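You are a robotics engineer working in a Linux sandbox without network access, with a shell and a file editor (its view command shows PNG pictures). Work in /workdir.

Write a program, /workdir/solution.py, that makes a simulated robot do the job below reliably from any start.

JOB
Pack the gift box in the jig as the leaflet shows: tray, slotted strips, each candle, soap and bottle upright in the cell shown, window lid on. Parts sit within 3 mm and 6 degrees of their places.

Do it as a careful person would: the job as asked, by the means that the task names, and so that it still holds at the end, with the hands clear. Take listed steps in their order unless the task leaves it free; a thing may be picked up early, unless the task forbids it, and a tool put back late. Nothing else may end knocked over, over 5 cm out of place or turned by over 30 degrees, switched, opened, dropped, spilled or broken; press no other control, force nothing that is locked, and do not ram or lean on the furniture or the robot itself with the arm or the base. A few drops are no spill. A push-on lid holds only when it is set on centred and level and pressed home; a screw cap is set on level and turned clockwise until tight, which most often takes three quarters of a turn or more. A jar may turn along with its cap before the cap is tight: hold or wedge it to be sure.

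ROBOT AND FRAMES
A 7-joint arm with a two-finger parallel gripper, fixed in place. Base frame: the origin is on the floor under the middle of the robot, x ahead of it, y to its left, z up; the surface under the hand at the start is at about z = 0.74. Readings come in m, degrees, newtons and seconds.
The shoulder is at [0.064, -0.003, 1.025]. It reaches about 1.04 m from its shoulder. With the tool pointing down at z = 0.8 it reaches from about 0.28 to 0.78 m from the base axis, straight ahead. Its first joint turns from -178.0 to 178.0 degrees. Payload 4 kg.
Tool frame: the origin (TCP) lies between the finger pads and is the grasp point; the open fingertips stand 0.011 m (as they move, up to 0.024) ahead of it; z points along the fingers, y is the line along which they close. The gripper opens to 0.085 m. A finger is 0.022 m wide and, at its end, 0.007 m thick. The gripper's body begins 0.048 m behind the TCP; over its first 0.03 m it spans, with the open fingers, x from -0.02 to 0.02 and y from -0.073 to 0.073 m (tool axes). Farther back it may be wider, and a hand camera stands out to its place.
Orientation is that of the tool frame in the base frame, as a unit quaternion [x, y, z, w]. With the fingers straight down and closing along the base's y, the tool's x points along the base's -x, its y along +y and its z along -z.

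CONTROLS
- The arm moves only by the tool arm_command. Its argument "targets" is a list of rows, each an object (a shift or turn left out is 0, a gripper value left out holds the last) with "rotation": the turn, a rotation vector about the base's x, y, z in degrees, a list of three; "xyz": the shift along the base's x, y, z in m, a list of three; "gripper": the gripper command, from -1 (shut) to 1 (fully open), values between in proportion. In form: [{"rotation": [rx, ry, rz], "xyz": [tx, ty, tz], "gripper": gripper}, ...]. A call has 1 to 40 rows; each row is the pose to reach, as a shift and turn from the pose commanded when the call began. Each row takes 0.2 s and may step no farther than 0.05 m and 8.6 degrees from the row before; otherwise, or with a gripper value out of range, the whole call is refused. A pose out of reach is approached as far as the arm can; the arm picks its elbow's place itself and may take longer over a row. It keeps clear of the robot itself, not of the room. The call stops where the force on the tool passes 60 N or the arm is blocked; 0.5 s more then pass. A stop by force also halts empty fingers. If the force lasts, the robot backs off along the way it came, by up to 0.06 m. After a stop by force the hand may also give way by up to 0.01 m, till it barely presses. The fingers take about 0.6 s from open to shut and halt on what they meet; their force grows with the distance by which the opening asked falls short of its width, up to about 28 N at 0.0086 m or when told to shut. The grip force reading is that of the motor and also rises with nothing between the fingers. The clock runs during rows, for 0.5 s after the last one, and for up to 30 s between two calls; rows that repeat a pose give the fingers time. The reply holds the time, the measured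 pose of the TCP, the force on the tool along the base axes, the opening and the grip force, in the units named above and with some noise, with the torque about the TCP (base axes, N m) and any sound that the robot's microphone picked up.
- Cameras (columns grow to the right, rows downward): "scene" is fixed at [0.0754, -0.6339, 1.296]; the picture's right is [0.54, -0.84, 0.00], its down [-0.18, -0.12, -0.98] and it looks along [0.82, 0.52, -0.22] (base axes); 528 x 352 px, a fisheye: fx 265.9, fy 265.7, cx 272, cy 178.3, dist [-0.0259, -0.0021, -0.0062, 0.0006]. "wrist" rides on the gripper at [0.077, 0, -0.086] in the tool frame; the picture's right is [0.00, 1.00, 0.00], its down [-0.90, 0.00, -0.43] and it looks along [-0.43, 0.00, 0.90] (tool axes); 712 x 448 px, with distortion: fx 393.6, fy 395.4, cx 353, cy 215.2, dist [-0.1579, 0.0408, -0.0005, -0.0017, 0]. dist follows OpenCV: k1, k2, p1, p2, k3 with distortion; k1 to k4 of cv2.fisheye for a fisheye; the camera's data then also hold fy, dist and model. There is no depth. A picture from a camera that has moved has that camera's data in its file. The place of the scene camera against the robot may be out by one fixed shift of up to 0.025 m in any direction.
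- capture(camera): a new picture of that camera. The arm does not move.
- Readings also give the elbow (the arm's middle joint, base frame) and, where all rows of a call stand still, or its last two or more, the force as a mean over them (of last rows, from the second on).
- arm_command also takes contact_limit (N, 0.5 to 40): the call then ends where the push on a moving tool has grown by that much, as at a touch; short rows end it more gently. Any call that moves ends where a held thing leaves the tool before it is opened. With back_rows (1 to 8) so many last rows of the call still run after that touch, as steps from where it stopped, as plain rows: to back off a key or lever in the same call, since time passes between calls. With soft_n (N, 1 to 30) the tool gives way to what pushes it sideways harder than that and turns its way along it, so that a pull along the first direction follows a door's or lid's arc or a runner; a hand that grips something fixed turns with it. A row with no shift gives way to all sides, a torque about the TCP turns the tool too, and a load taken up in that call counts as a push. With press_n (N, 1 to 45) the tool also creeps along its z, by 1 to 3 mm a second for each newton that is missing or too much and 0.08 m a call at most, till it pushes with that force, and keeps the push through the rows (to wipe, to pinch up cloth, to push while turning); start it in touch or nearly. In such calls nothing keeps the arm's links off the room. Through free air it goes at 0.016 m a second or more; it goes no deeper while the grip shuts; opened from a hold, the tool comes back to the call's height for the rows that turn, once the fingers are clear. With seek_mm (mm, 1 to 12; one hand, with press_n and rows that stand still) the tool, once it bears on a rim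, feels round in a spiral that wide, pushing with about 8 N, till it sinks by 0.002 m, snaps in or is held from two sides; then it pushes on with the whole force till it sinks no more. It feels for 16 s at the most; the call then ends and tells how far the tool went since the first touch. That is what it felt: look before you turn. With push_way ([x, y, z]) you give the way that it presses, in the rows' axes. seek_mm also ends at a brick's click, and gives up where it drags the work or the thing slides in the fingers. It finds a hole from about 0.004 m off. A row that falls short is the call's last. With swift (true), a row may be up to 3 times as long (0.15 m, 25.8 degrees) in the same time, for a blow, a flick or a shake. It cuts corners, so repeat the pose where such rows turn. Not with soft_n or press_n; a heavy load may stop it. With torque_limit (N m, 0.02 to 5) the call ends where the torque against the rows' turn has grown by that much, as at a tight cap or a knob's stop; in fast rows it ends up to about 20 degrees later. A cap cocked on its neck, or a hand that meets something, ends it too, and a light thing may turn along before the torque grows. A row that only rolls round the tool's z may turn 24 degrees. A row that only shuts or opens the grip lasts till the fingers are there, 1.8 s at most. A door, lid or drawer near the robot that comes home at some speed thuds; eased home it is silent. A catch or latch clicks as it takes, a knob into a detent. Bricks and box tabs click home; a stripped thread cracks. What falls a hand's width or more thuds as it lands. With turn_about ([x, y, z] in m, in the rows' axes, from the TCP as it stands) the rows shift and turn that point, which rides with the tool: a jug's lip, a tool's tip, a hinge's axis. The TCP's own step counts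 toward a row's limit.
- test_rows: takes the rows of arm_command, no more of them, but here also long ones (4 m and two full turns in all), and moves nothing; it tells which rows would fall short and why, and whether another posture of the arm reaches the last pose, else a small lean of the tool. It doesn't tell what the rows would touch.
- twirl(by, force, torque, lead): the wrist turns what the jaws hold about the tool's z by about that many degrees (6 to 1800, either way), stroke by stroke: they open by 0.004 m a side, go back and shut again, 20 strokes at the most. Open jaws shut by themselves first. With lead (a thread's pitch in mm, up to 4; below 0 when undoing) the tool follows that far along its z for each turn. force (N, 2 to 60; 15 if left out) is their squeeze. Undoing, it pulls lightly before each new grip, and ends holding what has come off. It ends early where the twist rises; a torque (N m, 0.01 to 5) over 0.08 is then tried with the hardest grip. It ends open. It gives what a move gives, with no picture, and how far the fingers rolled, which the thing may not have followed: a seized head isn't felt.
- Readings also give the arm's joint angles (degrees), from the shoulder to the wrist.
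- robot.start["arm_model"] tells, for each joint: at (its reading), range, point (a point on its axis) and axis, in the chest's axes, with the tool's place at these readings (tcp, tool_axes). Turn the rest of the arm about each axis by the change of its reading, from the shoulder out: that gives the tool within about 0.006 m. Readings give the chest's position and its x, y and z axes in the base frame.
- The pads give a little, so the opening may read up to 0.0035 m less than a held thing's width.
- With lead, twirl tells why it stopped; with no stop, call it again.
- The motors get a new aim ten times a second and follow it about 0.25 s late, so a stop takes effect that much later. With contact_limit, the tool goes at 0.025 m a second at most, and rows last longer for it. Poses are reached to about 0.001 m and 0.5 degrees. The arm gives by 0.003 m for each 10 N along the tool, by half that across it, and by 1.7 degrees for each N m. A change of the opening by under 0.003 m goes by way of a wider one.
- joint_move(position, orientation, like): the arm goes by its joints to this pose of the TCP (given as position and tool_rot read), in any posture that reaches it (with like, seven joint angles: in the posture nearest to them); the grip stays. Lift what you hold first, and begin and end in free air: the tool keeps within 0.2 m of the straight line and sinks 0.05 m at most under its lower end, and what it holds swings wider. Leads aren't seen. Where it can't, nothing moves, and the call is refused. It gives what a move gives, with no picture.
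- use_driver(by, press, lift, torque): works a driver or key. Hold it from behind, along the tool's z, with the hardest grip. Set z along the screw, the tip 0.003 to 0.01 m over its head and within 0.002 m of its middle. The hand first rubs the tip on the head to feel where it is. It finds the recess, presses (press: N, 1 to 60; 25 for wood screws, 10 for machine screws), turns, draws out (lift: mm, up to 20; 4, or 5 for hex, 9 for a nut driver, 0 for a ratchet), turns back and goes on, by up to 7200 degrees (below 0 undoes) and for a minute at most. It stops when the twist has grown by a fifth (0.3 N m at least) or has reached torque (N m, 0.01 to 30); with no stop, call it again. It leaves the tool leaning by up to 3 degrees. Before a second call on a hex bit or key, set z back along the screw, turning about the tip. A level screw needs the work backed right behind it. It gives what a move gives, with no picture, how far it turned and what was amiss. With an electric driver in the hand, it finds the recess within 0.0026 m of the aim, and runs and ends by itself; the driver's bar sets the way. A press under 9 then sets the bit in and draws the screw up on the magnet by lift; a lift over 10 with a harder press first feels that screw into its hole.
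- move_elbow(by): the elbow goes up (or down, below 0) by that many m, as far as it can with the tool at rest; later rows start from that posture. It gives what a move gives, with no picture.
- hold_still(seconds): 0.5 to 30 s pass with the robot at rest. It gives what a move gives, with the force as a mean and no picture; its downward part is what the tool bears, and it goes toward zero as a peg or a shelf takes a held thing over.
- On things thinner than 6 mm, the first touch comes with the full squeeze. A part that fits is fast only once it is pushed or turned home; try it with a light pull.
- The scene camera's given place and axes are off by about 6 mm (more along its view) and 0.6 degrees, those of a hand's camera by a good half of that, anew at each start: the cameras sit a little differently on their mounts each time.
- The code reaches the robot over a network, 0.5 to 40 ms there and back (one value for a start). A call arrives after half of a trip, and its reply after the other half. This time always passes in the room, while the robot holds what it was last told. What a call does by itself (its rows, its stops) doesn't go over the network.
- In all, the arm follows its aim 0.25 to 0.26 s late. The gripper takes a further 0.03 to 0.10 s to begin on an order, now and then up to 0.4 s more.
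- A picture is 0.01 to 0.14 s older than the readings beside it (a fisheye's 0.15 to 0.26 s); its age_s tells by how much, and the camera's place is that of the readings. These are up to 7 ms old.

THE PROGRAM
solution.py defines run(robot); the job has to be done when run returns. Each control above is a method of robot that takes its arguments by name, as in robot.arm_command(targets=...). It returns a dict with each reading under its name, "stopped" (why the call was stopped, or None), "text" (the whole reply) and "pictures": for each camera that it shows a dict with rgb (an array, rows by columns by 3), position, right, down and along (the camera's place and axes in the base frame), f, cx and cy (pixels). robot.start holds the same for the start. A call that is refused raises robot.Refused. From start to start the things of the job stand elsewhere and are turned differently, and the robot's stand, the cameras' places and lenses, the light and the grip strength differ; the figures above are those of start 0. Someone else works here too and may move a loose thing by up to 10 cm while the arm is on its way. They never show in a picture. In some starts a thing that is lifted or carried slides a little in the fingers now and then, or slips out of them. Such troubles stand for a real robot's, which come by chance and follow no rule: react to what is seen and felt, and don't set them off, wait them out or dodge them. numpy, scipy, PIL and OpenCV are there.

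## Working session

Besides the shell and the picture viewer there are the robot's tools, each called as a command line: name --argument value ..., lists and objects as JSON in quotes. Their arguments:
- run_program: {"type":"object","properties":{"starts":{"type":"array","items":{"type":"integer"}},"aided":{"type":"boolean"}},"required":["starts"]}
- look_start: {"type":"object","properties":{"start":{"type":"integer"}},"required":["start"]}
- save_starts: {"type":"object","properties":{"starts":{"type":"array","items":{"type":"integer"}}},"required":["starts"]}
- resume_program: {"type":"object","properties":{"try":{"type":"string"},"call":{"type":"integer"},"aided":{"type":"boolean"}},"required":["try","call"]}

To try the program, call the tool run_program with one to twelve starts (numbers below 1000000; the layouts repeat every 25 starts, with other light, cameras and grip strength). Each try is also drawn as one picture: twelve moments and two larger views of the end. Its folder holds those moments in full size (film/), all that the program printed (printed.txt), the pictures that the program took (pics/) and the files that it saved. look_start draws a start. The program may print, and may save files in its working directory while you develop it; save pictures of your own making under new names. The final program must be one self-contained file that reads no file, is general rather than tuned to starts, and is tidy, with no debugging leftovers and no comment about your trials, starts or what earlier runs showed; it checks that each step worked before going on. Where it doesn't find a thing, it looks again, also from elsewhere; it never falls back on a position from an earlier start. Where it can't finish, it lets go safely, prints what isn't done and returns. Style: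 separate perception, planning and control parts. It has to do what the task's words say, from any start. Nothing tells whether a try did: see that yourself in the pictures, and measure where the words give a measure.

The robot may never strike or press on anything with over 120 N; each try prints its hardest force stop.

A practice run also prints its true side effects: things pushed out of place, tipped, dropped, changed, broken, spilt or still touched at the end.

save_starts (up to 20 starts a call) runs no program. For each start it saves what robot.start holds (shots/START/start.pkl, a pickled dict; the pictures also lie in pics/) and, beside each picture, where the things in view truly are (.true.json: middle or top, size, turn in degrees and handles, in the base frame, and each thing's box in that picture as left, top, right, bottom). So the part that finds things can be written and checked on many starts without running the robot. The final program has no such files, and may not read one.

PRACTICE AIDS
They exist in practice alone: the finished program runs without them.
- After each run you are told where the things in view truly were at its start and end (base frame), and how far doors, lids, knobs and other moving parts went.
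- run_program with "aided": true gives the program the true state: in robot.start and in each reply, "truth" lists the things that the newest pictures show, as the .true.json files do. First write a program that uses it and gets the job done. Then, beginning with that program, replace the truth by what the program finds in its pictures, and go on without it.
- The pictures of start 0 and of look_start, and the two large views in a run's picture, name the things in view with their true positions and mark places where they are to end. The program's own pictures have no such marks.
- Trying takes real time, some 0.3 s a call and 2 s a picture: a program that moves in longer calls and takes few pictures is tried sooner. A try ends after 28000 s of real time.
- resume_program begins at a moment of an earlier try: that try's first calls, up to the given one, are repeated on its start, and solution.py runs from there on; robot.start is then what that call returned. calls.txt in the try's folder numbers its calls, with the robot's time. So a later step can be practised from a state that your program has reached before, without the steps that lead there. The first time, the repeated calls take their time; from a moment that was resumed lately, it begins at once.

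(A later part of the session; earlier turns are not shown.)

```bash
cd /workdir && cat src/25_goods.py src/26_tumbled.py src/27_parts.py
```

```text
# ======================================================================================
# Perception: the goods and the leaflet
# ======================================================================================

GOOD_COLOUR = {"candle": "candle", "soap": "soap", "bottle": "amber"}
ROUNDING = {"candle": 1.5 * MM, "soap": 3 * MM, "bottle": 1 * MM}
PRINTED_CHROMA = {"candle": (-0.08, -0.46), "soap": (0.46, -0.14), "bottle": (0.22, -0.17)}


def ring(eye, radius, height, half, look, way=0):
    """The "near" or "far" half of a circle round the axis; `way` points out of its face along the axis."""
    angles = np.radians(bearing(eye) + np.arange(5, 360, 10))
    radial = np.column_stack([np.cos(angles), np.sin(angles), np.zeros(len(angles))])
    near = radial @ eye > radius
    edge = Edges(radial * radius + height * Z, np.cross(Z, radial), np.tile(way * Z, (len(angles), 1)) if way else radial, look)
    return some(edge, near if half == "near" else ~near)


def flanks(eye, radius, low, high, look):
    """The two lines where a cylinder's side turns away from the eye."""
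    distance = norm(eye[:2])
    if distance < 2 * radius:
        return []
    sides = [turn(Z * (bearing(eye) + sign * np.degrees(np.arccos(radius / distance)))) @ X for sign in (-1, 1)]
    return [line(side * radius + low * Z, side * radius + high * Z, side, look, 3 * MM) for side in sides]


def end_face(eye, radius, height, way, look, rounding):
    """Edges of the rounded end of a cylinder that faces along `way` of its axis."""
    def rim(half, look, crease=False):
        core = ring(eye, radius - rounding, height - way * rounding, half, look)
        slant = unit(core.outward + way * Z)
        normal = slant if crease else unit(np.cross(core.along, core.points - eye))
        normal = normal * np.sign(np.sum(normal * slant, axis=1))[:, None]
        return core._replace(points=core.points + rounding * normal, outward=normal)

    if (eye[2] - height) * way > 0:
        return [rim("far", look), rim("near", "any", crease=True)]
    return [rim("near", look)]


def good_outline(kind):
    height, colour, rounding = GOOD_HEIGHT[kind], GOOD_COLOUR[kind], ROUNDING[kind]

    def candle(eye):
        ends = end_face(eye, GOOD_RADIUS, height, 1, colour, rounding) + end_face(eye, GOOD_RADIUS, 0, -1, colour, rounding)
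        return ends + flanks(eye, GOOD_RADIUS, 0, height, colour)

    def soap(eye):
        edges = end_face(eye, SOAP_RADIUS, height, 1, colour, rounding) + flanks(eye, SOAP_RADIUS, SOAP_BAND[1], height - rounding, colour)
        edges += end_face(eye, SOAP_RADIUS, 0, -1, "any", rounding) + flanks(eye, GOOD_RADIUS, rounding, SOAP_BAND[1], "any")
        if norm(eye[:2]) > 0.25 * norm(eye):
            edges += [ring(eye, GOOD_RADIUS, SOAP_BAND[0], "near", "any", 1), ring(eye, GOOD_RADIUS, SOAP_BAND[1], "near", colour, -1)]
        return edges

    def bottle(eye):
        cap = end_face(eye, CAP_RADIUS, height, 1, "any", rounding) + flanks(eye, CAP_RADIUS, CAP_FOOT, height, "any")
        glass = end_face(eye, GOOD_RADIUS, 0, -1, "any", rounding) + flanks(eye, GOOD_RADIUS, 0, BOTTLE_SHOULDER, "any")
        if norm(eye[:2]) > 0.25 * norm(eye):
            glass += [ring(eye, GOOD_RADIUS, z, "near", "bright", way) for z, way in zip(BOTTLE_LABEL, (-1, 1))]
        if eye[2] > 0.6 * norm(eye):
            far = ring(eye, GOOD_RADIUS, BOTTLE_SHOULDER, "far", colour)
            glass.append(some(far, ~crosses(box((CAP_RADIUS, CAP_RADIUS), CAP_FOOT, height), eye, far.points)))
            glass.append(ring(eye, CAP_RADIUS, CAP_FOOT, "near", colour, 1))
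        return cap + glass

    return {"candle": candle, "soap": soap, "bottle": bottle}[kind]


def top_outline(kind):
    """The edges of a good that show clearly while it stands in a cell."""
    height, rounding = GOOD_HEIGHT[kind], ROUNDING[kind]
    if kind == "bottle":
        return lambda eye: [ring(eye, CAP_FACE_RADIUS, height, half, "bright") for half in ("near", "far")]
    return lambda eye: end_face(eye, SOAP_RADIUS, height, 1, kind, rounding)[:1] + flanks(eye, SOAP_RADIUS, height - 0.012, height - rounding, kind)


def colour_cover(good, pictures):
    """The share of a good's coloured surface that shows this colour."""
    height = GOOD_HEIGHT[good.kind]
    radial = np.array([turn(Z * angle) @ X for angle in range(0, 360, 15)])
    if good.kind == "bottle":
        patches = [(radial * 0.015 + (BOTTLE_SHOULDER + 4 * MM) * Z, unit(radial + Z))]
    else:
        patches = [(radial * GOOD_RADIUS + share * height * Z, radial) for share in (0.15, 0.25, 0.75, 0.85)]
        patches += [(radial * 0.012 + end * height * Z, np.tile((2 * end - 1) * Z, (len(radial), 1))) for end in (0, 1)]
    points, normals = (np.concatenate(column) for column in zip(*patches))
    values = []
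    for picture in pictures:
        facing = np.sum(unit(local(good.pose, picture.eye) - points) * normals, axis=1) > 0.5
        values.extend(picture.sample(GOOD_COLOUR[good.kind], place(good.pose, points))[facing])
    return float(np.nanmean(values)) if np.isfinite(values).any() else 0.0


def refine_good(kind, guess, pictures, room=slack(5, 5, 4, 6, 6, 0.01)):
    """Fit a good's edges; the support of the result also weighs in its colour."""
    fit = fit_edges(guess, good_outline(kind), pictures, 3 * MM, room)
    return fit._replace(support=fit.support * min(1.0, colour_cover(Part(kind, fit.pose), pictures) / 0.6))


def resting_poses(kind, spot, ground):
    """Ways in which a good may rest about a spot: upright, leaning, and lying."""
    mark = 0.65 * GOOD_HEIGHT[kind]
    yield frame((*spot[:2], ground))
    for lean, count in ((9, 6), (17, 10)):
        for yaw in np.arange(count) * 360 / count:
            axis = turn(Z * yaw) @ turn(Y * lean) @ Z
            yield pointing((*spot[:2], ground + mark + 2 * MM) - mark * axis, axis)
    for yaw in range(0, 360 if kind == "bottle" else 180, 15):
        axis = turn(Z * yaw) @ X
        yield pointing((*spot[:2], ground + GOOD_RADIUS) - (mark if kind == "bottle" else GOOD_HEIGHT[kind] / 2) * axis, axis)


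def fit_good(kind, spot, pictures, ground=TABLE_HEIGHT):
    """The best pose of a good that was glimpsed at a spot, or None."""
    pictures = [p for p in pictures if p.shows(p.project(spot[None])).all()]
    pictures = sorted(pictures, key=lambda p: norm(p.eye - spot))[:3]
    if not pictures:
        return None
    shifts = lattice(21 * MM, 3 * MM, (0, MAT_THICKNESS))
    guesses = scan_edges(resting_poses(kind, spot, ground), shifts, good_outline(kind), pictures)
    return best_fit([refine_good(kind, guess, pictures) for guess in guesses[:3]], count=25)


def find_goods(pictures, near, within, kinds=tuple(GOOD_HEIGHT), ground=TABLE_HEIGHT):
    """All goods that rest at about the height `ground` within a distance of a point."""
    step = 3 * MM
    grid = ground_grid(near, within + 0.03, ground + 0.038, step)
    disc = cv2.getStructuringElement(cv2.MORPH_ELLIPSE, (13, 13)).astype(np.float32)
    fits = []
    for kind in kinds:
        stack = np.array([picture.sample(GOOD_COLOUR[kind], grid) for picture in pictures])
        shown = (np.nansum(stack, axis=0) / np.maximum(np.isfinite(stack).sum(axis=0), 1)).astype(np.float32)
        score = cv2.GaussianBlur(cv2.filter2D(shown, -1, disc / disc.sum()), (0, 0), 1.0)
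        score[norm(grid[..., :2] - near[:2]) > within] = 0
        for _ in range(8):
            at = np.unravel_index(score.argmax(), score.shape)
            if score[at] < (0.08 if kind == "bottle" else 0.25):
                break
            spot = grid[at]
            score[norm(grid - spot) < 0.036] = 0
            fit = fit_good(kind, spot, pictures, ground)
            if fit is not None:
                fits.append((fit.support, Part(kind, fit.pose)))
    goods = []
    for _, good in sorted(fits, key=lambda item: -item[0]):
        if all(norm(good.middle - other.middle) > 0.03 for other in goods):
            goods.append(with_top_up(good, pictures))
    return goods


def with_top_up(good, pictures):
    """A lying candle's top is the end with the wick, and a soap's is the end farther from its band."""
    if good.kind == "bottle" or tilt(good.pose) < 50:
        return good
    both = [good, Part(good.kind, good.pose @ frame(Z * GOOD_HEIGHT[good.kind], turn(X * 180)))]
    if good.kind == "candle":
        return max(both, key=lambda candidate: wick_contrast(candidate, pictures))
    return Part(good.kind, max((refine_good(good.kind, part.pose, pictures) for part in both), key=lambda fit: fit.count).pose)


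def wick_contrast(good, pictures):
    """How much the line that would be a candle's wick stands out from what lies beside it."""
    contrast = 0.0
    for picture in pictures:
        axis = good.pose[:3, 2]
        side = unit(np.cross(axis, picture.eye - good.top))
        points = good.top + np.arange(3, 7.1, 0.5)[:, None, None] * MM * axis + np.arange(-4, 4.1, 0.5)[:, None] * MM * side
        pixels = picture.project(points)
        if picture.shows(pixels).all():
            values = np.log(picture.read(picture.rgb, pixels) + 5)
            ridge = values[:, 4:-4] - (values[:, :-8] + values[:, 8:]) / 2
            contrast += norm(ridge).max(axis=1).mean()
    return contrast


def find_plan(pictures, jig):
    """The pose of the leaflet's view from above, with x to the right and y up, or None."""
    sheet = jig @ frame((0, 0.215, -JIG_THICKNESS), turn(X * (90 - LEAFLET_LEAN)))
    grid = ground_grid((0.09, 0.07), 0.16, 0.0, 2 * MM)
    layers = [(-evidence(pictures, "paper", place(sheet, grid), strict=False), slab(PLAN_HALF, 0.012, 0.008)),
              (evidence(pictures, "brown", place(sheet, grid), strict=False), slab(PLAN_HALF, 0.008, 0.008))]
    fits = []
    for _, pose in search(layers, grid, 0.065, np.arange(-9, 10, 3), keep=2):
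        sight = unit(place(sheet, pose[:3, 3]) - pictures[0].eye)
        centre = pictures[0].eye + sight * (place(sheet, PLAN_CENTRE[1] * Y)[2] - pictures[0].eye[2]) / sight[2]
        fits.append(fit_edges(frame(centre, sheet[:3, :3]), lambda eye: rectangle(PLAN_HALF, 0, "brown", spacing=3 * MM),
                              pictures, 8 * MM, slack(10, 10, 10, 4, 6, 4)))
    best = best_fit(fits, support=0.6)
    return None if best is None else best.pose


def cell_centre(row, column):
    """Rows count from the far side, columns from the left."""
    return np.array([(column - 1.5) * CELL, (1 - row) * CELL, 0.0])


def read_plan(pictures, plan):
    """The kind of good for each (row, column) as the leaflet shows it, or None if unclear."""
    scale = PLAN_HALF[0] / JIG_HALF[0]
    patch = ground_grid((0, 0), 0.009, 0.0, 2 * MM).reshape(-1, 3)
    layout = {}
    for cell in product(range(3), range(4)):
        points = place(plan, (cell_centre(*cell) + patch) * scale)
        seen = [(p, p.project(points)) for p in pictures if p.shows(p.project(points)).all()]
        if not seen:
            return None
        chroma = np.median(np.concatenate([p.read(p.chroma, pixels) for p, pixels in seen]), axis=0)
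        layout[cell] = min(PRINTED_CHROMA, key=lambda kind: norm(chroma - PRINTED_CHROMA[kind]))
    kinds = list(layout.values())
    return layout if all(kinds.count(kind) == 4 for kind in GOOD_HEIGHT) else None


# ======================================================================================
# Perception: parts that have fallen, in any pose
# ======================================================================================

WIRE_FRAME = {
    "tray": [box(TRAY_HALF, 0, TRAY_STEP), box(RIM_OUTER, TRAY_STEP, TRAY_HEIGHT), box(RIM_INNER, TRAY_FLOOR, TRAY_HEIGHT)],
    "lid": [box(LID_HALF, 0, LID_HEIGHT), box(LID_HALF - LID_FRAME, LID_HEIGHT, LID_HEIGHT)],
    "jig": [box(JIG_HALF, -JIG_THICKNESS, 0), box(BLOCK_OUTER, 0, BLOCK_HEIGHT)],
    **{kind: [box((length / 2, STRIP_THICKNESS / 2), 0, STRIP_HEIGHT)] for kind, length in STRIP_LENGTH.items()},
}


def unexplained(picture, known):
    """A picture in which the straight edges of known things are blanked out."""
    blanked = copy(picture)
    blanked.free = picture.free.copy()
    for part in known:
        for corners in WIRE_FRAME.get(part.kind, []):
            for axis, corner in product(range(3), product(*corners.T)):
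                points = np.tile(corner, (9, 1))
                points[:, axis] = np.linspace(*corners[:, axis], 9)
                pixels = np.clip(picture.project(place(part.pose, points)), -3000, 3000)
                cv2.polylines(blanked.free, [np.round(pixels).astype(np.int32)], False, 0, 4)
    return blanked


def straight_edges(picture):
    """For each straight edge beside something brown, the rays to its two ends."""
    detector = cv2.createLineSegmentDetector()
    images = np.clip((picture.logs.mean(axis=2) - 2.4) * 80, 0, 255), picture.colour("brown") * 255
    found = [detector.detect(image.astype(np.uint8))[0] for image in images]
    ends = np.concatenate([np.zeros((0, 2, 2))] + [lines.reshape(-1, 2, 2) for lines in found if lines is not None])
    ends = ends[norm(ends[:, 1] - ends[:, 0]) > 24]
    if not len(ends):
        return np.zeros((0, 2, 3))
    beside = ends.mean(axis=1)[:, None] + (unit(ends[:, 1] - ends[:, 0])[:, ::-1] * (1, -1))[:, None] * [[-2], [2]]
    shown = picture.shows(ends[:, :1] + (ends[:, 1:] - ends[:, :1]) * np.linspace(0, 1, 9)[:, None]).mean(axis=1)
    ends = ends[(picture.read(picture.colour("brown"), beside).max(axis=1) > 0.5) & (shown > 0.3)]
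    return picture.rays(ends).reshape(-1, 2, 3) if len(ends) else np.zeros((0, 2, 3))


def contrast(pictures, starts, ends):
    """From 0 to 1, how clearly lines in space show as edges in the pictures."""
    points = starts[:, None] + (ends - starts)[:, None] * np.linspace(0.05, 0.95, 8)[:, None]
    total = 0
    for picture in pictures:
        pixels = picture.project(points)
        step = 1.5 * (unit(pixels[:, -1] - pixels[:, 0])[:, ::-1] * (1, -1))[:, None]
        fall = norm(picture.read(picture.logs, pixels + step) - picture.read(picture.logs, pixels - step))
        total = total + np.where(picture.shows(pixels), np.minimum(fall / 0.25, 1), 0.3).mean(axis=1)
    return total / len(pictures)


def stereo_lines(pictures):
    """The two ends of each straight edge that pairs up between pictures."""
    lines = []
    for (first, rays), (second, others) in permutations([(picture, straight_edges(picture)) for picture in pictures], 2):
        planes = unit(np.cross(others[:, 0], others[:, 1]))
        slant = np.einsum("aek,bk->abe", rays, planes)
        depth = (planes @ (second.eye - first.eye))[:, None] / np.where(np.abs(slant) < 0.05, np.nan, slant)
        ends = first.eye + depth[..., None] * rays[:, None]
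        middle = unit(ends.mean(axis=2) - second.eye)
        overlap = np.sum(middle * unit(others.sum(axis=1)), axis=2) > np.sum(others[:, 0] * others[:, 1], axis=1)
        lines.append(ends[overlap & np.all(np.abs(ends[..., 2] - TABLE_HEIGHT - 0.07) < 0.072, axis=2)])
    lines = np.concatenate(lines)
    return lines[contrast(pictures, lines[:, 0], lines[:, 1]) > 0.45] if len(lines) else lines


def loose_strip_outline(kind, slotted=True):
    half = np.array([STRIP_LENGTH[kind], STRIP_THICKNESS]) / 2
    places, low, high = SLOTS[kind]

    def outline(eye):
        edges, face = silhouette([box(half, 0, STRIP_HEIGHT)], eye, "any", 5 * MM), np.sign(eye[1]) * half[1]
        if slotted and abs(eye[1]) > 0.25 * norm(eye):
            for x, side in product(places, (-1, 1)):
                edge = x + side * SLOT_WIDTH / 2
                edges.append(line((edge, face, low), (edge, face, high), -side * X, "bright", 3 * MM))
        return edges
    return outline


def depth_in(obstacles, points):
    """How deep each point lies in the obstacles; below 0 if it is clear of them."""
    return -np.min([distances(solid, points) for solid in obstacles], axis=0)


def strip_guesses(kind, pictures, obstacles):
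    """Poses in which both long edges of a strip would lie on edges in the pictures."""
    lines = stereo_lines(pictures)
    lines = lines[depth_in(obstacles, lines.mean(axis=1)) < 0.5 * MM]
    if not len(lines):
        return []
    along = unit(lines[:, 1] - lines[:, 0])
    side = unit(np.cross(along, Z))
    rolls = np.radians(np.arange(0, 360, 5))[:, None]
    ups = np.cos(rolls) * side[:, None] + np.sin(rolls) * np.cross(along, side)[:, None]
    opposite = lines[:, None] + STRIP_HEIGHT * ups[:, :, None]
    score = np.array([contrast(pictures, *opposite[:, k].swapaxes(0, 1)) for k in range(len(rolls))]).T
    face = lines.mean(axis=1)[:, None, None] + STRIP_HEIGHT * ups[:, :, None] * [[0.15], [0.5], [0.85]]
    score += contrast(pictures, lines[:, 0], lines[:, 1])[:, None] + 0.5 * evidence(pictures, "brown", face.reshape(len(lines), -1, 3), strict=False).reshape(face.shape[:3]).mean(axis=2)
    score[depth_in(obstacles, face).max(axis=2) > 0.5 * MM] = 0
    guesses = []
    for index, roll in zip(*np.unravel_index(np.argsort(-score, axis=None)[:4000], score.shape)):
        pose = pointing(lines[index].mean(axis=0), ups[index, roll], along[index])
        rails = place(pose, [0 * Z, STRIP_HEIGHT * Z, 0.03 * X + STRIP_HEIGHT * Z / 2])
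        if len(guesses) < 60 and not any(np.all(np.abs(local(other, rails) - STRIP_HEIGHT * Z / 2) < (0.09, 3.5 * MM, 0.021)) for other in guesses):
            guesses.append(pose)
    return guesses


def merit(fit):
    return fit.count * (2 - 1 / max(fit.support, 0.1))


def find_strip(kind, pictures, obstacles):
    """The pose of a strip that lies anywhere in sight, but not within known things, or None."""
    outline, body = loose_strip_outline(kind), part_skin(kind) * (1, 0, 1)
    slides = np.arange(-0.09, 0.091, 0.0025)
    guesses = [pose @ flip for pose in strip_guesses(kind, pictures, obstacles) for flip in (frame(), frame(Z * STRIP_HEIGHT, turn(X * 180)))]
    ranked = [rank for pose in guesses for rank in rank_edges([pose], np.outer(slides, pose[:3, 0]), outline, pictures, 1.5 * MM)]
    fits = []
    for _, pose in sorted(ranked, key=lambda rank: -rank[0])[:30]:
        fit = fit_edges(pose, outline, pictures, 3 * MM, slack(6, 3, 3, 6, 2, 2))
        depth = depth_in(obstacles, place(fit.pose, body))
        if fit.support > 0.55 and fit.count > 40 and np.median(depth) < 0 and depth.max() > -6 * MM:
            fits.append(fit)
    return max(fits, key=lambda fit: merit(fit) * (1 + 0.05 * fit.pose[2, 2])).pose if fits else None


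# ======================================================================================
# Perception: keeping track of a part
# ======================================================================================

def outline_of(kind):
    if kind in STRIP_LENGTH:
        return strip_outline(kind)
    return good_outline(kind) if kind in GOOD_HEIGHT else {"tray": tray_outline, "lid": lid_outline}[kind]


def in_shadow(outline):
    """In the hand's shadow, cardboard loses its colour."""
    return lambda eye: [edge._replace(look="any") if edge.look == "brown" else edge for edge in outline(eye)]


def refit(part, pictures):
    """The pose of a part that rests near where it was last seen, or None if it is not there."""
    if part.kind in GOOD_HEIGHT:
        fits = [refine_good(part.kind, part.pose, pictures, slack(5, 5, 1 if tilt(part.pose) < 50 else 5, 2, 2, 0.01))]
        if tilt(part.pose) < 5:
            upright = refine_good(part.kind, level(part.pose), pictures, slack(5, 5, 0.3, 0.1, 0.1, 0.01))
            fits = [upright._replace(count=1.25 * upright.count)] + fits
        fit = best_fit(fits, count=20)
    elif part.kind in STRIP_LENGTH:
        outline, room = strip_outline(part.kind, PAD_THICKNESS - STRIP_FOOT), slack(5, 4, 0.5, 2, 0.3, 2)
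        fit = best_fit([fit_edges(part.pose, outline, pictures, 4 * MM, room)])
        fit = fit or best_fit([fit_edges(part.pose, in_shadow(outline), pictures, 2.5 * MM, room)])
    else:
        fit = best_fit([(refine_tray if part.kind == "tray" else refine_lid)(part.pose, pictures, 5 * MM)], support=0.45)
    return None if fit is None else fit.pose


def uncovered(outline, pose, covers):
    """An outline less what other parts hide of it."""
    def visible(eye):
        edges = outline(eye)
        for cover in covers:
            for corners in BODY[cover.kind]:
                into = inverse(cover.pose) @ pose
                edges = [some(edge, ~crosses(corners, place(into, eye), place(into, edge.points))) for edge in edges]
        return edges
    return visible


def refit_rim(tray, pictures, strips, goods):
    """The pose of the tray in the jig, judged by its rim and the tops of the strips in it, or None."""
    tops = []
    for strip in strips:
        for edge in rectangle((STRIP_LENGTH[strip.kind] / 2, STRIP_THICKNESS / 2), STRIP_HEIGHT, "bright", spacing=12 * MM)[2:]:
            tops.append(Edges(place(strip.seat, edge.points), *(way @ strip.seat[:3, :3].T for way in edge[1:3]), edge.look))
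    outline = uncovered(lambda eye: tray_rim(eye) + tops, tray, goods)
    fit = best_fit([fit_edges(tray, outline, pictures, reach, slack(4, 4, 0.1, 0.1, 0.1, 1)) for reach in (2 * MM, 5 * MM)], support=0.5)
    return None if fit is None else fit.pose


def refit_in_cell(part, pictures):
    """The pose of a good that stands upright in its cell, of which only the top shows, or None."""
    outline = top_outline(part.kind)
    guess, = scan_edges([part.pose], lattice(7.5 * MM, 1.5 * MM), outline, pictures)
    fit = best_fit([fit_edges(guess, outline, pictures, 2 * MM, slack(3, 3, 0.3, 0.1, 0.1, 0.01))], support=0.55, count=12)
    return None if fit is None else fit.pose


def refit_held(part, picture):
    """The pose of a part between the pads: as it was taken, unless it has clearly slid or swivelled."""
    outline, tool = in_shadow(outline_of(part.kind)), picture.tool
    across = np.abs(part.pose[:3, :3].T @ tool[:3, 1]) > 0.7
    loose = slack(*np.where(across, 0.3, 4), *np.where(across, 3, 0.5))
    tight = np.minimum(loose, slack(4, 4, 0.3, 0.2, 0.2, 0.5))
    slides, swivels = lattice(12 * MM, 2 * MM) @ tool[:3, [0, 2, 1]].T, range(-20, 21, 4)
    if part.kind in GOOD_HEIGHT:
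        loose[5], tight = 0.01, slack(0.3, 0.3, 0.3, 0.2, 0.2, 0.01)
    elif part.kind in STRIP_LENGTH:
        loose, slides, swivels = tight, np.outer(np.arange(-14, 15) * MM, part.pose[:3, 0]), [0]
    guesses = scan_edges([swung(part.pose, tool[:3, 3], tool[:3, 1] * angle) for angle in swivels], slides, outline, [picture], MM)
    taken = max((fit_edges(part.pose, outline, [picture], reach, tight) for reach in (1.5 * MM, 5 * MM)), key=lambda fit: fit.count)
    slid = best_fit([fit_edges(guess, outline, [picture], 2 * MM, loose) for guess in guesses[:3]], count=1.3 * taken.count + 3)
    return slid.pose if slid else taken.pose if taken.support > 0.4 else part.pose


def find_part(part, pictures, within, others):
    """The pose of a part that may be anywhere within a distance of where it was, or None."""
    if part.kind in GOOD_HEIGHT:
        found = [good for ground in (0, JIG_THICKNESS, JIG_THICKNESS + TRAY_HEIGHT - 4 * MM)
                 for good in find_goods(pictures, part.middle, within, [part.kind], TABLE_HEIGHT + ground)
                 if all(norm(good.middle - other.middle) > 0.025 for other in others)]
        fit = best_fit([refine_good(part.kind, good.pose, pictures) for good in found], count=25)
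    elif part.kind in STRIP_LENGTH:
        fit = None
    else:
        fit = (find_tray if part.kind == "tray" else find_lid)(pictures, part.middle, within)
    return None if fit is None else fit.pose
```

```bash
cd /workdir && cat src/30_planning.py src/40_control.py
```

```text
# ======================================================================================
# Planning: what the arm reaches, and the room that the hand and the things take up
# ======================================================================================

SHOULDER = np.array([0.06, 0.0, 1.025])
UPPER_ARM, FOREARM, WRIST_TO_TCP = 0.4208, 0.3143, 0.3095
LENS, SIGHT = np.array([0.0768, 0.0, -0.0857]), unit(np.array([-0.25, 0.0, 0.99]))
WIDE_OPEN, FINGER_HALF = 0.085, 11 * MM
HOVER, CRUISE_HEIGHT = 0.075, TABLE_HEIGHT + 0.085

# A box, or the cylinder within it, given by two corners in the frame `pose`.
Solid = namedtuple("Solid", "pose corners round", defaults=[False])


def hand_axes(heading, pitch=0.0):
    """Fingers down and camera toward `heading`; a pitch below 0 leans the fingertips that way too."""
    return turn(Z * heading) @ turn(Y * pitch) @ turn(X * 180)


def raised(pose, height):
    return shifted(pose, Z * height)


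def posture(tool):
    """The joint angles for a pose of the tool with the elbow up, and the distance from shoulder to wrist."""
    wrist = place(tool, -WRIST_TO_TCP * Z) - SHOULDER
    span = norm(wrist)
    elbow = np.arccos(np.clip((span ** 2 - UPPER_ARM ** 2 - FOREARM ** 2) / (2 * UPPER_ARM * FOREARM), -1, 1))
    lift = angle_between(wrist, Z) - bearing((UPPER_ARM + FOREARM * np.cos(elbow), FOREARM * np.sin(elbow)))
    hand = (turn(Z * bearing(wrist)) @ turn(Y * (lift + np.degrees(elbow)))).T @ tool[:3, :3]
    wrist_joints = -bearing(hand[:, 2]), angle_between(hand[:, 2], Z), bearing(hand[2])
    return np.array([bearing(wrist), lift, 0.0, np.degrees(elbow), *wrist_joints]), span


def reachable(tool, strict=True):
    """Plans are strict, so that there is room left for corrections."""
    joints, span = posture(tool)
    spare = 1.0 if strict else 0.0
    return (0.27 + 0.02 * spare < span < 0.728 - 0.012 * spare and abs(joints[4]) < 110 - 20 * spare
            and 12 + 8 * spare < joints[5] < 114 - 5 * spare and abs(joints[6]) < 170 - 12 * spare)


def walls(inner, outer, height):
    ends = [np.array([(inner[0], -outer[1], 0), (outer[0], outer[1], height)]),
            np.array([(-outer[0], inner[1], 0), (outer[0], outer[1], height)])]
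    return ends + [corners * (-1, -1, 1) for corners in ends]


BODY = {
    "tray": walls(RIM_INNER, TRAY_HALF, TRAY_HEIGHT) + [box(TRAY_HALF, 0, TRAY_FLOOR)],
    "lid": [box(LID_HALF, 0, LID_HEIGHT), box(BOW_HALF, LID_HEIGHT, LID_HEIGHT + BOW_HEIGHT)],
    "bottle": [box([GOOD_RADIUS] * 2, 0, CAP_FOOT - 4 * MM), box([CAP_RADIUS] * 2, 0, HEIGHT["bottle"])],
    **{kind: [box([GOOD_RADIUS] * 2, 0, HEIGHT[kind])] for kind in ("candle", "soap")},
    **{kind: [box((length / 2, STRIP_THICKNESS / 2), 0, STRIP_HEIGHT)] for kind, length in STRIP_LENGTH.items()},
}


def solids(part):
    return [Solid(part.pose, corners, part.kind in GOOD_HEIGHT) for corners in BODY[part.kind]]


def furniture(bench, jig, pad, plan):
    """The bench with the wall at its left end, the jig, the pad and the leaflet, as far as they are known."""
    shapes = [(frame(), box((2, 2), 0, TABLE_HEIGHT)), (bench, np.array([(-1.5, -1, -1), (-0.58, 1, 1)])),
              (jig, box(JIG_HALF, -JIG_THICKNESS, 0)), (pad, np.column_stack([PAD_CORNERS, (-PAD_THICKNESS, 0)])),
              (plan, np.array([(*-PLAN_CENTRE, -0.1), (*(LEAFLET_SIZE - PLAN_CENTRE), 0.005)]))]
    return [Solid(pose, corners) for pose, corners in shapes if pose is not None]


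def distances(solid, points):
    half = np.abs(solid.corners[1] - solid.corners[0]) / 2
    own = np.abs(local(solid.pose, points) - solid.corners.mean(axis=0))
    over = np.stack([norm(own[..., :2]), own[..., 2]], axis=-1) - half[1:] if solid.round else own - half
    return norm(np.maximum(over, 0)) + np.minimum(over.max(axis=-1), 0)


def skin(corners, spacing):
    """Points all over the faces of a box."""
    ticks = [np.linspace(a, b, int(abs(b - a) / spacing) + 2) for a, b in corners.T]
    points = np.array(list(product(*ticks)))
    return points[np.any((points == corners[0]) | (points == corners[1]), axis=1)]


def part_skin(kind):
    points = np.concatenate([skin(corners, 0.015) for corners in BODY[kind]])
    if kind in GOOD_HEIGHT:
        points[:, :2] *= GOOD_RADIUS / np.maximum(norm(points[:, :2]), GOOD_RADIUS)[:, None]
    return points


def hand_skin(opening):
    sections = [piece[:4] + share * (piece[4:] - piece[:4]) for piece in finger_pieces(opening) for share in np.linspace(0, 1, 6)]
    finger = np.unique(np.concatenate([skin(section[[0, 3]], 0.012) for section in sections]), axis=0)
    body = [skin(np.array(corners), 0.025) for corners in (
        [(-0.020, -0.045, -0.078), (0.020, 0.045, -0.048)],
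        [(-0.072, -0.045, -0.125), (0.107, 0.045, -0.072)],
        [(-0.048, -0.048, -0.350), (0.082, 0.048, -0.125)])]
    return np.concatenate([finger, finger * (1, -1, 1)] + body)


def clearance(points, obstacles, enough):
    """The least distance from points to obstacles, or `enough` if it is more."""
    low, high = points.min(axis=0), points.max(axis=0)
    least = enough
    for solid in obstacles:
        if distances(solid, (low + high) / 2) < norm(high - low) / 2 + least:
            least = min(least, distances(solid, points).min())
    return least


# ======================================================================================
# Planning: paths and viewpoints
# ======================================================================================

ROW_SHIFT, ROW_TURN = 0.045, 7.8


def eased(rows):
    """Shares of the way for a move that takes so many rows at full speed, with a soft start and end."""
    count = int(rows) + 1
    while True:
        speeds = np.minimum(1, np.minimum(np.arange(count) + 1, count - np.arange(count)) / 2.5)
        if speeds.sum() >= rows:
            return np.cumsum(speeds) / speeds.sum()
        count += 1


def straight(start, goal):
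    shift, swing = apart(start, goal)
    return [blend(start, goal, share) for share in eased(max(shift / ROW_SHIFT, swing / ROW_TURN))]


def polar(tool):
    """Bearing and distance from the arm's first axis, height, heading against the bearing, pitch and roll."""
    offset = tool[:3, 3] - SHOULDER
    heading, pitch, roll = Rotation.from_matrix(tool[:3, :3] @ turn(X * 180)).as_euler("ZYX", degrees=True)
    return np.array([bearing(offset), norm(offset[:2]), tool[2, 3], wrap(heading - bearing(offset)), pitch, roll])


def from_polar(values):
    azimuth, radius, height, spin, pitch, roll = values
    position = SHOULDER * (1, 1, 0) + turn(Z * azimuth) @ (radius, 0, height)
    return frame(position, hand_axes(azimuth + spin, pitch) @ turn(X * roll))


def arc(start, goal):
    """A path round the arm's first axis, on which the wrist never winds past its stop."""
    first, change = polar(start), polar(goal) - polar(start)
    probes = [from_polar(first + share * change) for share in np.linspace(0, 1, 9)]
    rows = 8 * np.max([np.divide(apart(a, b), (ROW_SHIFT, ROW_TURN)) for a, b in zip(probes, probes[1:])])
    return [from_polar(first + share * change) for share in eased(rows)]


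def route(start, goal, points, obstacles):
    """A path up, over and down for a hand whose surface, with its load, is `points`."""
    def aloft(tool, height):
        return raised(tool, max(0.0, height - place(tool, points)[:, 2].min()))

    def drawn_in(tool, radius):
        values = polar(tool)
        return from_polar([values[0], min(values[1], radius), *values[2:]])

    ways = product((9, 0.62, 0.55, 0.48), (0, 0.02, 0.05, 0.12, -0.025, -0.05))
    for radius, extra in sorted(ways, key=lambda way: max(way[1], -10 * way[1]) - min(way[0], 0.7)):
        first, last = aloft(start, CRUISE_HEIGHT + extra), aloft(goal, CRUISE_HEIGHT + extra)
        stops = [first, drawn_in(first, radius), drawn_in(last, radius), last]
        over = [pose for a, b in zip(stops, stops[1:]) if not np.allclose(a, b, atol=1e-4) for pose in arc(a, b)]
        room = min(0.008, *(0.8 * clearance(place(end, points), obstacles, 1.0) for end in (first, last)))
        if room > 0.003 and all(reachable(pose, strict=False) for pose in over + ([first] if first[2, 3] > start[2, 3] else [])) and \
                all(clearance(place(pose, points), obstacles, room) >= room for pose in over):
            up, down = (straight(a, b) if abs(a[2, 3] - b[2, 3]) > 0.1 * MM else [] for a, b in ((start, first), (last, goal)))
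            return up + over + down
    raise Trouble("there is no free path")


def viewpoint(target, distance, obstacles, spin=0.0, pitch=-20.0, lean=0.0):
    """A pose from which the camera sees `target`; `lean` tips its gaze away from the robot."""
    azimuth, points = bearing(target - SHOULDER), hand_skin(WIDE_OPEN)
    for share, extra in product((1, 0.6, 0), sorted(range(-40, 41, 5), key=abs)):
        axes = turn(Z * azimuth) @ turn(Y * -(lean + extra)) @ hand_axes(share * spin, pitch)
        tool = frame(target - axes @ (LENS + SIGHT * distance), axes)
        if reachable(tool) and clearance(place(tool, points), obstacles, 0.02) >= 0.02:
            return tool
    raise Trouble("there is no place to look from")


# ======================================================================================
# Planning: grasps
# ======================================================================================

# The tool's pose in the part's frame, the width between the pads when they hold it,
# the openings for taking it and for letting it go, and how much this grip is disliked.
Grip = namedtuple("Grip", "tool width approach release cost")
# A grip with its cost where it is used, and the likeness of the part that it refers to.
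Choice = namedtuple("Choice", "cost grip pose")
DIP_ANGLE = {"long": 6.0, "short": 10.0}
OVERHANG = 68 * MM  # of a wall or strip beyond the fingers, so that its end is in the picture


def pinch(point, heading, pitch, depth, width):
    """The tool aimed at a point on top of a part, with the lowest corner of its fingers `depth` below it."""
    axes, angle = hand_axes(heading, pitch), np.radians(pitch)
    ahead = (depth - FINGER_HALF * abs(np.sin(angle))) / np.cos(angle)
    return frame(point + axes[:, 2] * (ahead - fingertip(width)), axes)


def grips(kind):
    """The grips with which a part can be put into its place."""
    top = Z * HEIGHT[kind]
    if kind == "tray":
        middle, width = (RIM_OUTER + RIM_INNER) / 2, RIM_OUTER - RIM_INNER
        spots = [((RIM_OUTER[0] - OVERHANG, side * middle[1], 0), 0, width[1], 0.0) for side in (-1, 1)]
        spots += [((side * middle[0], RIM_OUTER[1] - OVERHANG, 0), 90, width[0], 1.5) for side in (-1, 1)]
        spots += [((CELL / 2, side * middle[1], 0), 0, width[1], 2.5) for side in (-1, 1)]
        return [Grip(pinch(top + spot, heading, pitch, 18 * MM, w), w, 0.022, 0.016, cost + abs(pitch) / 15)
                for spot, heading, w, cost in spots for pitch in range(-30, 31, 10)]
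    if kind in STRIP_LENGTH:
        spot = top + X * (STRIP_LENGTH[kind] / 2 - OVERHANG)
        return [Grip(pinch(spot, 0, pitch, depth * MM, STRIP_THICKNESS), STRIP_THICKNESS, opening * MM, 0.014, cost + abs(pitch) / 10)
                for depth, opening, cost in ((21, 18, 0), (17, 14, 1), (14, 13, 2.5)) for pitch in range(-30, 21, 5)]
    if kind == "lid":
        return [bow_grip(0, pitch, 0.045) for pitch in range(-30, 31, 10)]
    width = 2 * (CAP_RADIUS if kind == "bottle" else GOOD_RADIUS)
    depth = min(15 * MM, HEIGHT[kind] + TRAY_FLOOR - TRAY_HEIGHT - 2 * MM)
    return [Grip(pinch(top, 0, pitch, depth, width), width, width + 0.018, width + 0.008, abs(pitch + 3) / 15)
            for pitch in (0, -10, 10, -20, 20, -30, 30, -45, 45)]


def bow_grip(skew, pitch, opening):
    width = 2 * BOW_HALF[1]
    tool = pinch(Z * (LID_HEIGHT + BOW_HEIGHT), skew, pitch, BOW_HEIGHT - 2 * MM, width)
    return Grip(tool, width, opening, opening, abs(skew) / 10 + abs(pitch) / 15)


def makeshift_grips(kind):
    """Further grips, which are only good for moving a part to where it can be taken properly."""
    if kind == "lid":
        return [bow_grip(skew, pitch, 0.045 + abs(skew) * 0.8 * MM) for skew in range(-50, 51, 10) for pitch in range(-55, 1, 5)]
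    if kind in GOOD_HEIGHT:
        width, side = 2 * GOOD_RADIUS, frame(Z * 0.024, turn(Y * 90))
        return [Grip(side @ pinch(Z * 0, heading, pitch, 13 * MM, width), width, width + 0.018, width + 0.012, abs(pitch) / 15)
                for heading in (0, 180) for pitch in range(-40, 41, 20)]
    return []


def resting_places(kind, pad):
    """Poses on the pad in which a part may be put down for a while."""
    if kind in STRIP_LENGTH:
        return [pad @ frame(Y * (index * STRIP_PITCH + side * 9 * MM)) for index in range(-2, 3) for side in (-1, 1)]
    if kind == "lid":
        return [pad @ flat(Y * y, yaw) for y in (-0.02, 0.03, 0.08) for yaw in range(0, 180, 15)]
    spots = [(0.09, -1.5 * STRIP_PITCH, 0), (0.0, -0.5 * STRIP_PITCH, 0)]
    lying = frame((-HEIGHT[kind] / 2, 0, GOOD_RADIUS), turn(Y * 90))
    return [pad @ frame(spot) for spot in spots] + [pad @ flat(spot, yaw) @ lying for spot in spots for yaw in range(0, 360, 45)]


def likenesses(part):
    """The poses in which a part looks the same as it does now."""
    return [part.pose @ flat((0, 0, 0), yaw) for yaw in range(0, 360, 15 if part.kind in GOOD_HEIGHT else 180)]


def nearest_likeness(part, pose):
    return min(likenesses(part), key=lambda likeness: apart(likeness, pose)[1])


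def easiest(part, tool_in_part, opening, obstacles, near, strict=True, dip=0.0):
    """Of a part's likenesses, the one for which the hand is best placed: (cost, pose), or (inf, None).

    The arm must also be able to tip the part's front end down by `dip`.
    """
    points, options = hand_skin(opening), []
    for pose in likenesses(part):
        tool = pose @ tool_in_part
        tipped = raised(swung(tool, tool[:3, 3], pose[:3, 1] * dip), 0.055)
        if tool[2, 2] < -0.5 and all(reachable(stage, strict) for stage in (tool, raised(tool, HOVER), tipped)):
            spin, slant = polar(tool)[3], 180 - tilt(tool)
            options.append((abs(spin - polar(near)[3]) / 200 * (1 + (slant / 35) ** 4) + (spin / 150) ** 4, pose))
    best = np.inf, None
    for cost, pose in sorted(options, key=lambda option: option[0]):
        if cost < best[0]:
            hand = place(pose @ tool_in_part, points)
            room = clearance(hand, obstacles, 6 * MM)
            if room > 0.3 * MM and cost + (6 - room / MM) ** 2 / 8 < best[0]:
                best = cost + (6 - room / MM) ** 2 / 8, pose
    return best


def choose_grip(part, goal, choices, obstacles, near):
    """The grip that best suits a part both where it is and at its goal."""
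    best = Choice(np.inf, None, None)
    for grip in sorted(choices, key=lambda grip: grip.cost):
        if grip.cost < best.cost:
            taking, pose = easiest(part, grip.tool, grip.approach, obstacles, near)
            if grip.cost + taking < best.cost:
                leaving, _ = easiest(Part(part.kind, goal), grip.tool, grip.release, obstacles, pose @ grip.tool,
                                     dip=DIP_ANGLE.get(part.kind, 0.0))
                best = min(best, Choice(grip.cost + taking + leaving, grip, pose), key=lambda choice: choice.cost)
    return best


def free_places(kind, places, obstacles):
    points = part_skin(kind)
    above = points[points[:, 2] > 0.02] if kind in STRIP_LENGTH else points
    return [pose for pose in places if clearance(place(raised(pose, 5 * MM), above), obstacles, 1.0) > 4 * MM]


def choose_detour(part, goal, places, obstacles, near):
    """A grip for moving a part to a place from where it can go on to its goal, and that place."""
    onward = [choose_grip(Part(part.kind, pose), goal, grips(part.kind), obstacles, near).cost for pose in places]
    choices = [grip for grip in grips(part.kind) + makeshift_grips(part.kind)
               if easiest(part, grip.tool, grip.approach, obstacles, near)[1] is not None]
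    best = np.inf, Choice(np.inf, None, None), None
    for cost, pose in zip(onward, places):
        if cost < best[0]:
            choice = choose_grip(part, pose, choices, obstacles, near)
            best = min(best, (cost + choice.cost, choice, pose), key=lambda option: option[0])
    return best[1:]

# ======================================================================================
# Control
# ======================================================================================

class Hand:
    """Moves the arm and the gripper, and keeps the latest readings."""

    def __init__(self, robot):
        self.robot, self.camera = robot, Camera()
        self._read(robot.start)
        self.aim, self.squeezing = self.pose, False
        self.tool_in_camera = inverse(frame(LENS, self.pose[:3, :3].T @ camera_pose(robot.start["pictures"]["wrist"])[:3, :3]))

    def _read(self, reply):
        self.pose = frame(reply["position"], Rotation.from_quat(reply["tool_rot"]).as_matrix())
        self.opening, self.force, self.moment = reply["gripper_width"], np.array(reply["wrist_force"]), np.array(reply["moment"])
        self.joints, self.stopped = np.array(reply["joint angles"]), reply["stopped"]

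    def _call(self, control, **arguments):
        try:
            reply = getattr(self.robot, control)(**arguments)
        except self.robot.Refused as refusal:
            raise Trouble(f"the robot refused: {refusal}") from refusal
        if "position" in reply:
            self._read(reply)
        return reply

    def look(self):
        data = self._call("capture", camera="wrist")["pictures"]["wrist"]
        self.pose = camera_pose(data) @ self.tool_in_camera
        return Picture(data, self.camera, self.pose, self.opening)

    def follow(self, path, opening=None, **options):
        """Pass through poses, one row each. Returns whether the robot got to the end."""
        self.squeezing = self.squeezing if opening is None else opening == 0
        while path:
            rows = []
            for pose in path[:40]:
                swing = turn_vector(pose[:3, :3] @ self.aim[:3, :3].T)
                if norm(swing) > 165:
                    break
                rows.append({"xyz": (pose[:3, 3] - self.aim[:3, 3]).tolist(), "rotation": swing.tolist()})
                if opening is not None:
                    rows[-1]["gripper"] = float(np.clip(2 * opening / WIDE_OPEN - 1, -1, 1))
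            self._call("arm_command", targets=rows, **options)
            self.aim, path = self.pose if self.stopped else path[len(rows) - 1], path[len(rows):]
            if self.stopped or apart(self.pose, self.aim)[0] > 8 * MM:
                return False
        return True

    def move(self, path, opening=None):
        if not self.follow(path, opening):
            raise Trouble(f"a move ended early ({self.stopped})")

    def go(self, goal, opening=None):
        self.move(straight(self.aim, goal), opening)

    def settle(self, goal, within=0.9 * MM):
        """The arm wanders a little while it moves; take that out by small steps."""
        for _ in range(4):
            shift, swing = apart(self.pose, goal)
            if shift < within and swing < 0.5:
                break
            self.aim = self.pose
            self.go(blend(self.pose, goal, 0.8))
        self.aim = self.pose

    def feel(self, goal, force, step=5 * MM, **options):
        """Move slowly toward a pose until something pushes back. Returns how much of the way was left."""
        shift, swing = apart(self.aim, goal)
        way, count = unit(goal[:3, 3] - self.aim[:3, 3]), int(np.ceil(max(shift / step, swing / 1.5, 1)))
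        self.follow([blend(self.aim, goal, (k + 1) / count) for k in range(count)], contact_limit=force, **options)
        left = (goal[:3, 3] - self.pose[:3, 3]) @ way
        if left > 3 * MM:
            self.relax()
        return left

    def relax(self):
        """Stop straining toward an aim that was not reached."""
        if apart(self.pose, self.aim)[0] > 2 * MM:
            self.follow(straight(self.aim, self.pose))
        self.aim = self.pose

    def press(self, path, way, force):
        """Follow a path while pushing another way with a steady force."""
        self.follow(path, press_n=force, push_way=list(map(float, way)))
        self.aim = self.pose

    def bearing_point(self, height):
        """Where, at a given height, the thing that the hand presses down is borne."""
        lever = np.cross(self.force, self.moment) / max(self.force @ self.force, 1.0)
        return self.pose[:3, 3] + lever + self.force * (height - self.pose[2, 3] - lever[2]) / max(self.force[2], 1.0)

    def grip(self, opening):
        self.follow([self.aim], opening)

    def swing_to(self, tool):
        """Go to a pose by the joints, with the elbow up."""
        self._call("joint_move", position=tool[:3, 3].tolist(), like=posture(tool)[0].tolist(),
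                   orientation=Rotation.from_matrix(tool[:3, :3]).as_quat().tolist())
        self.aim = self.pose
```

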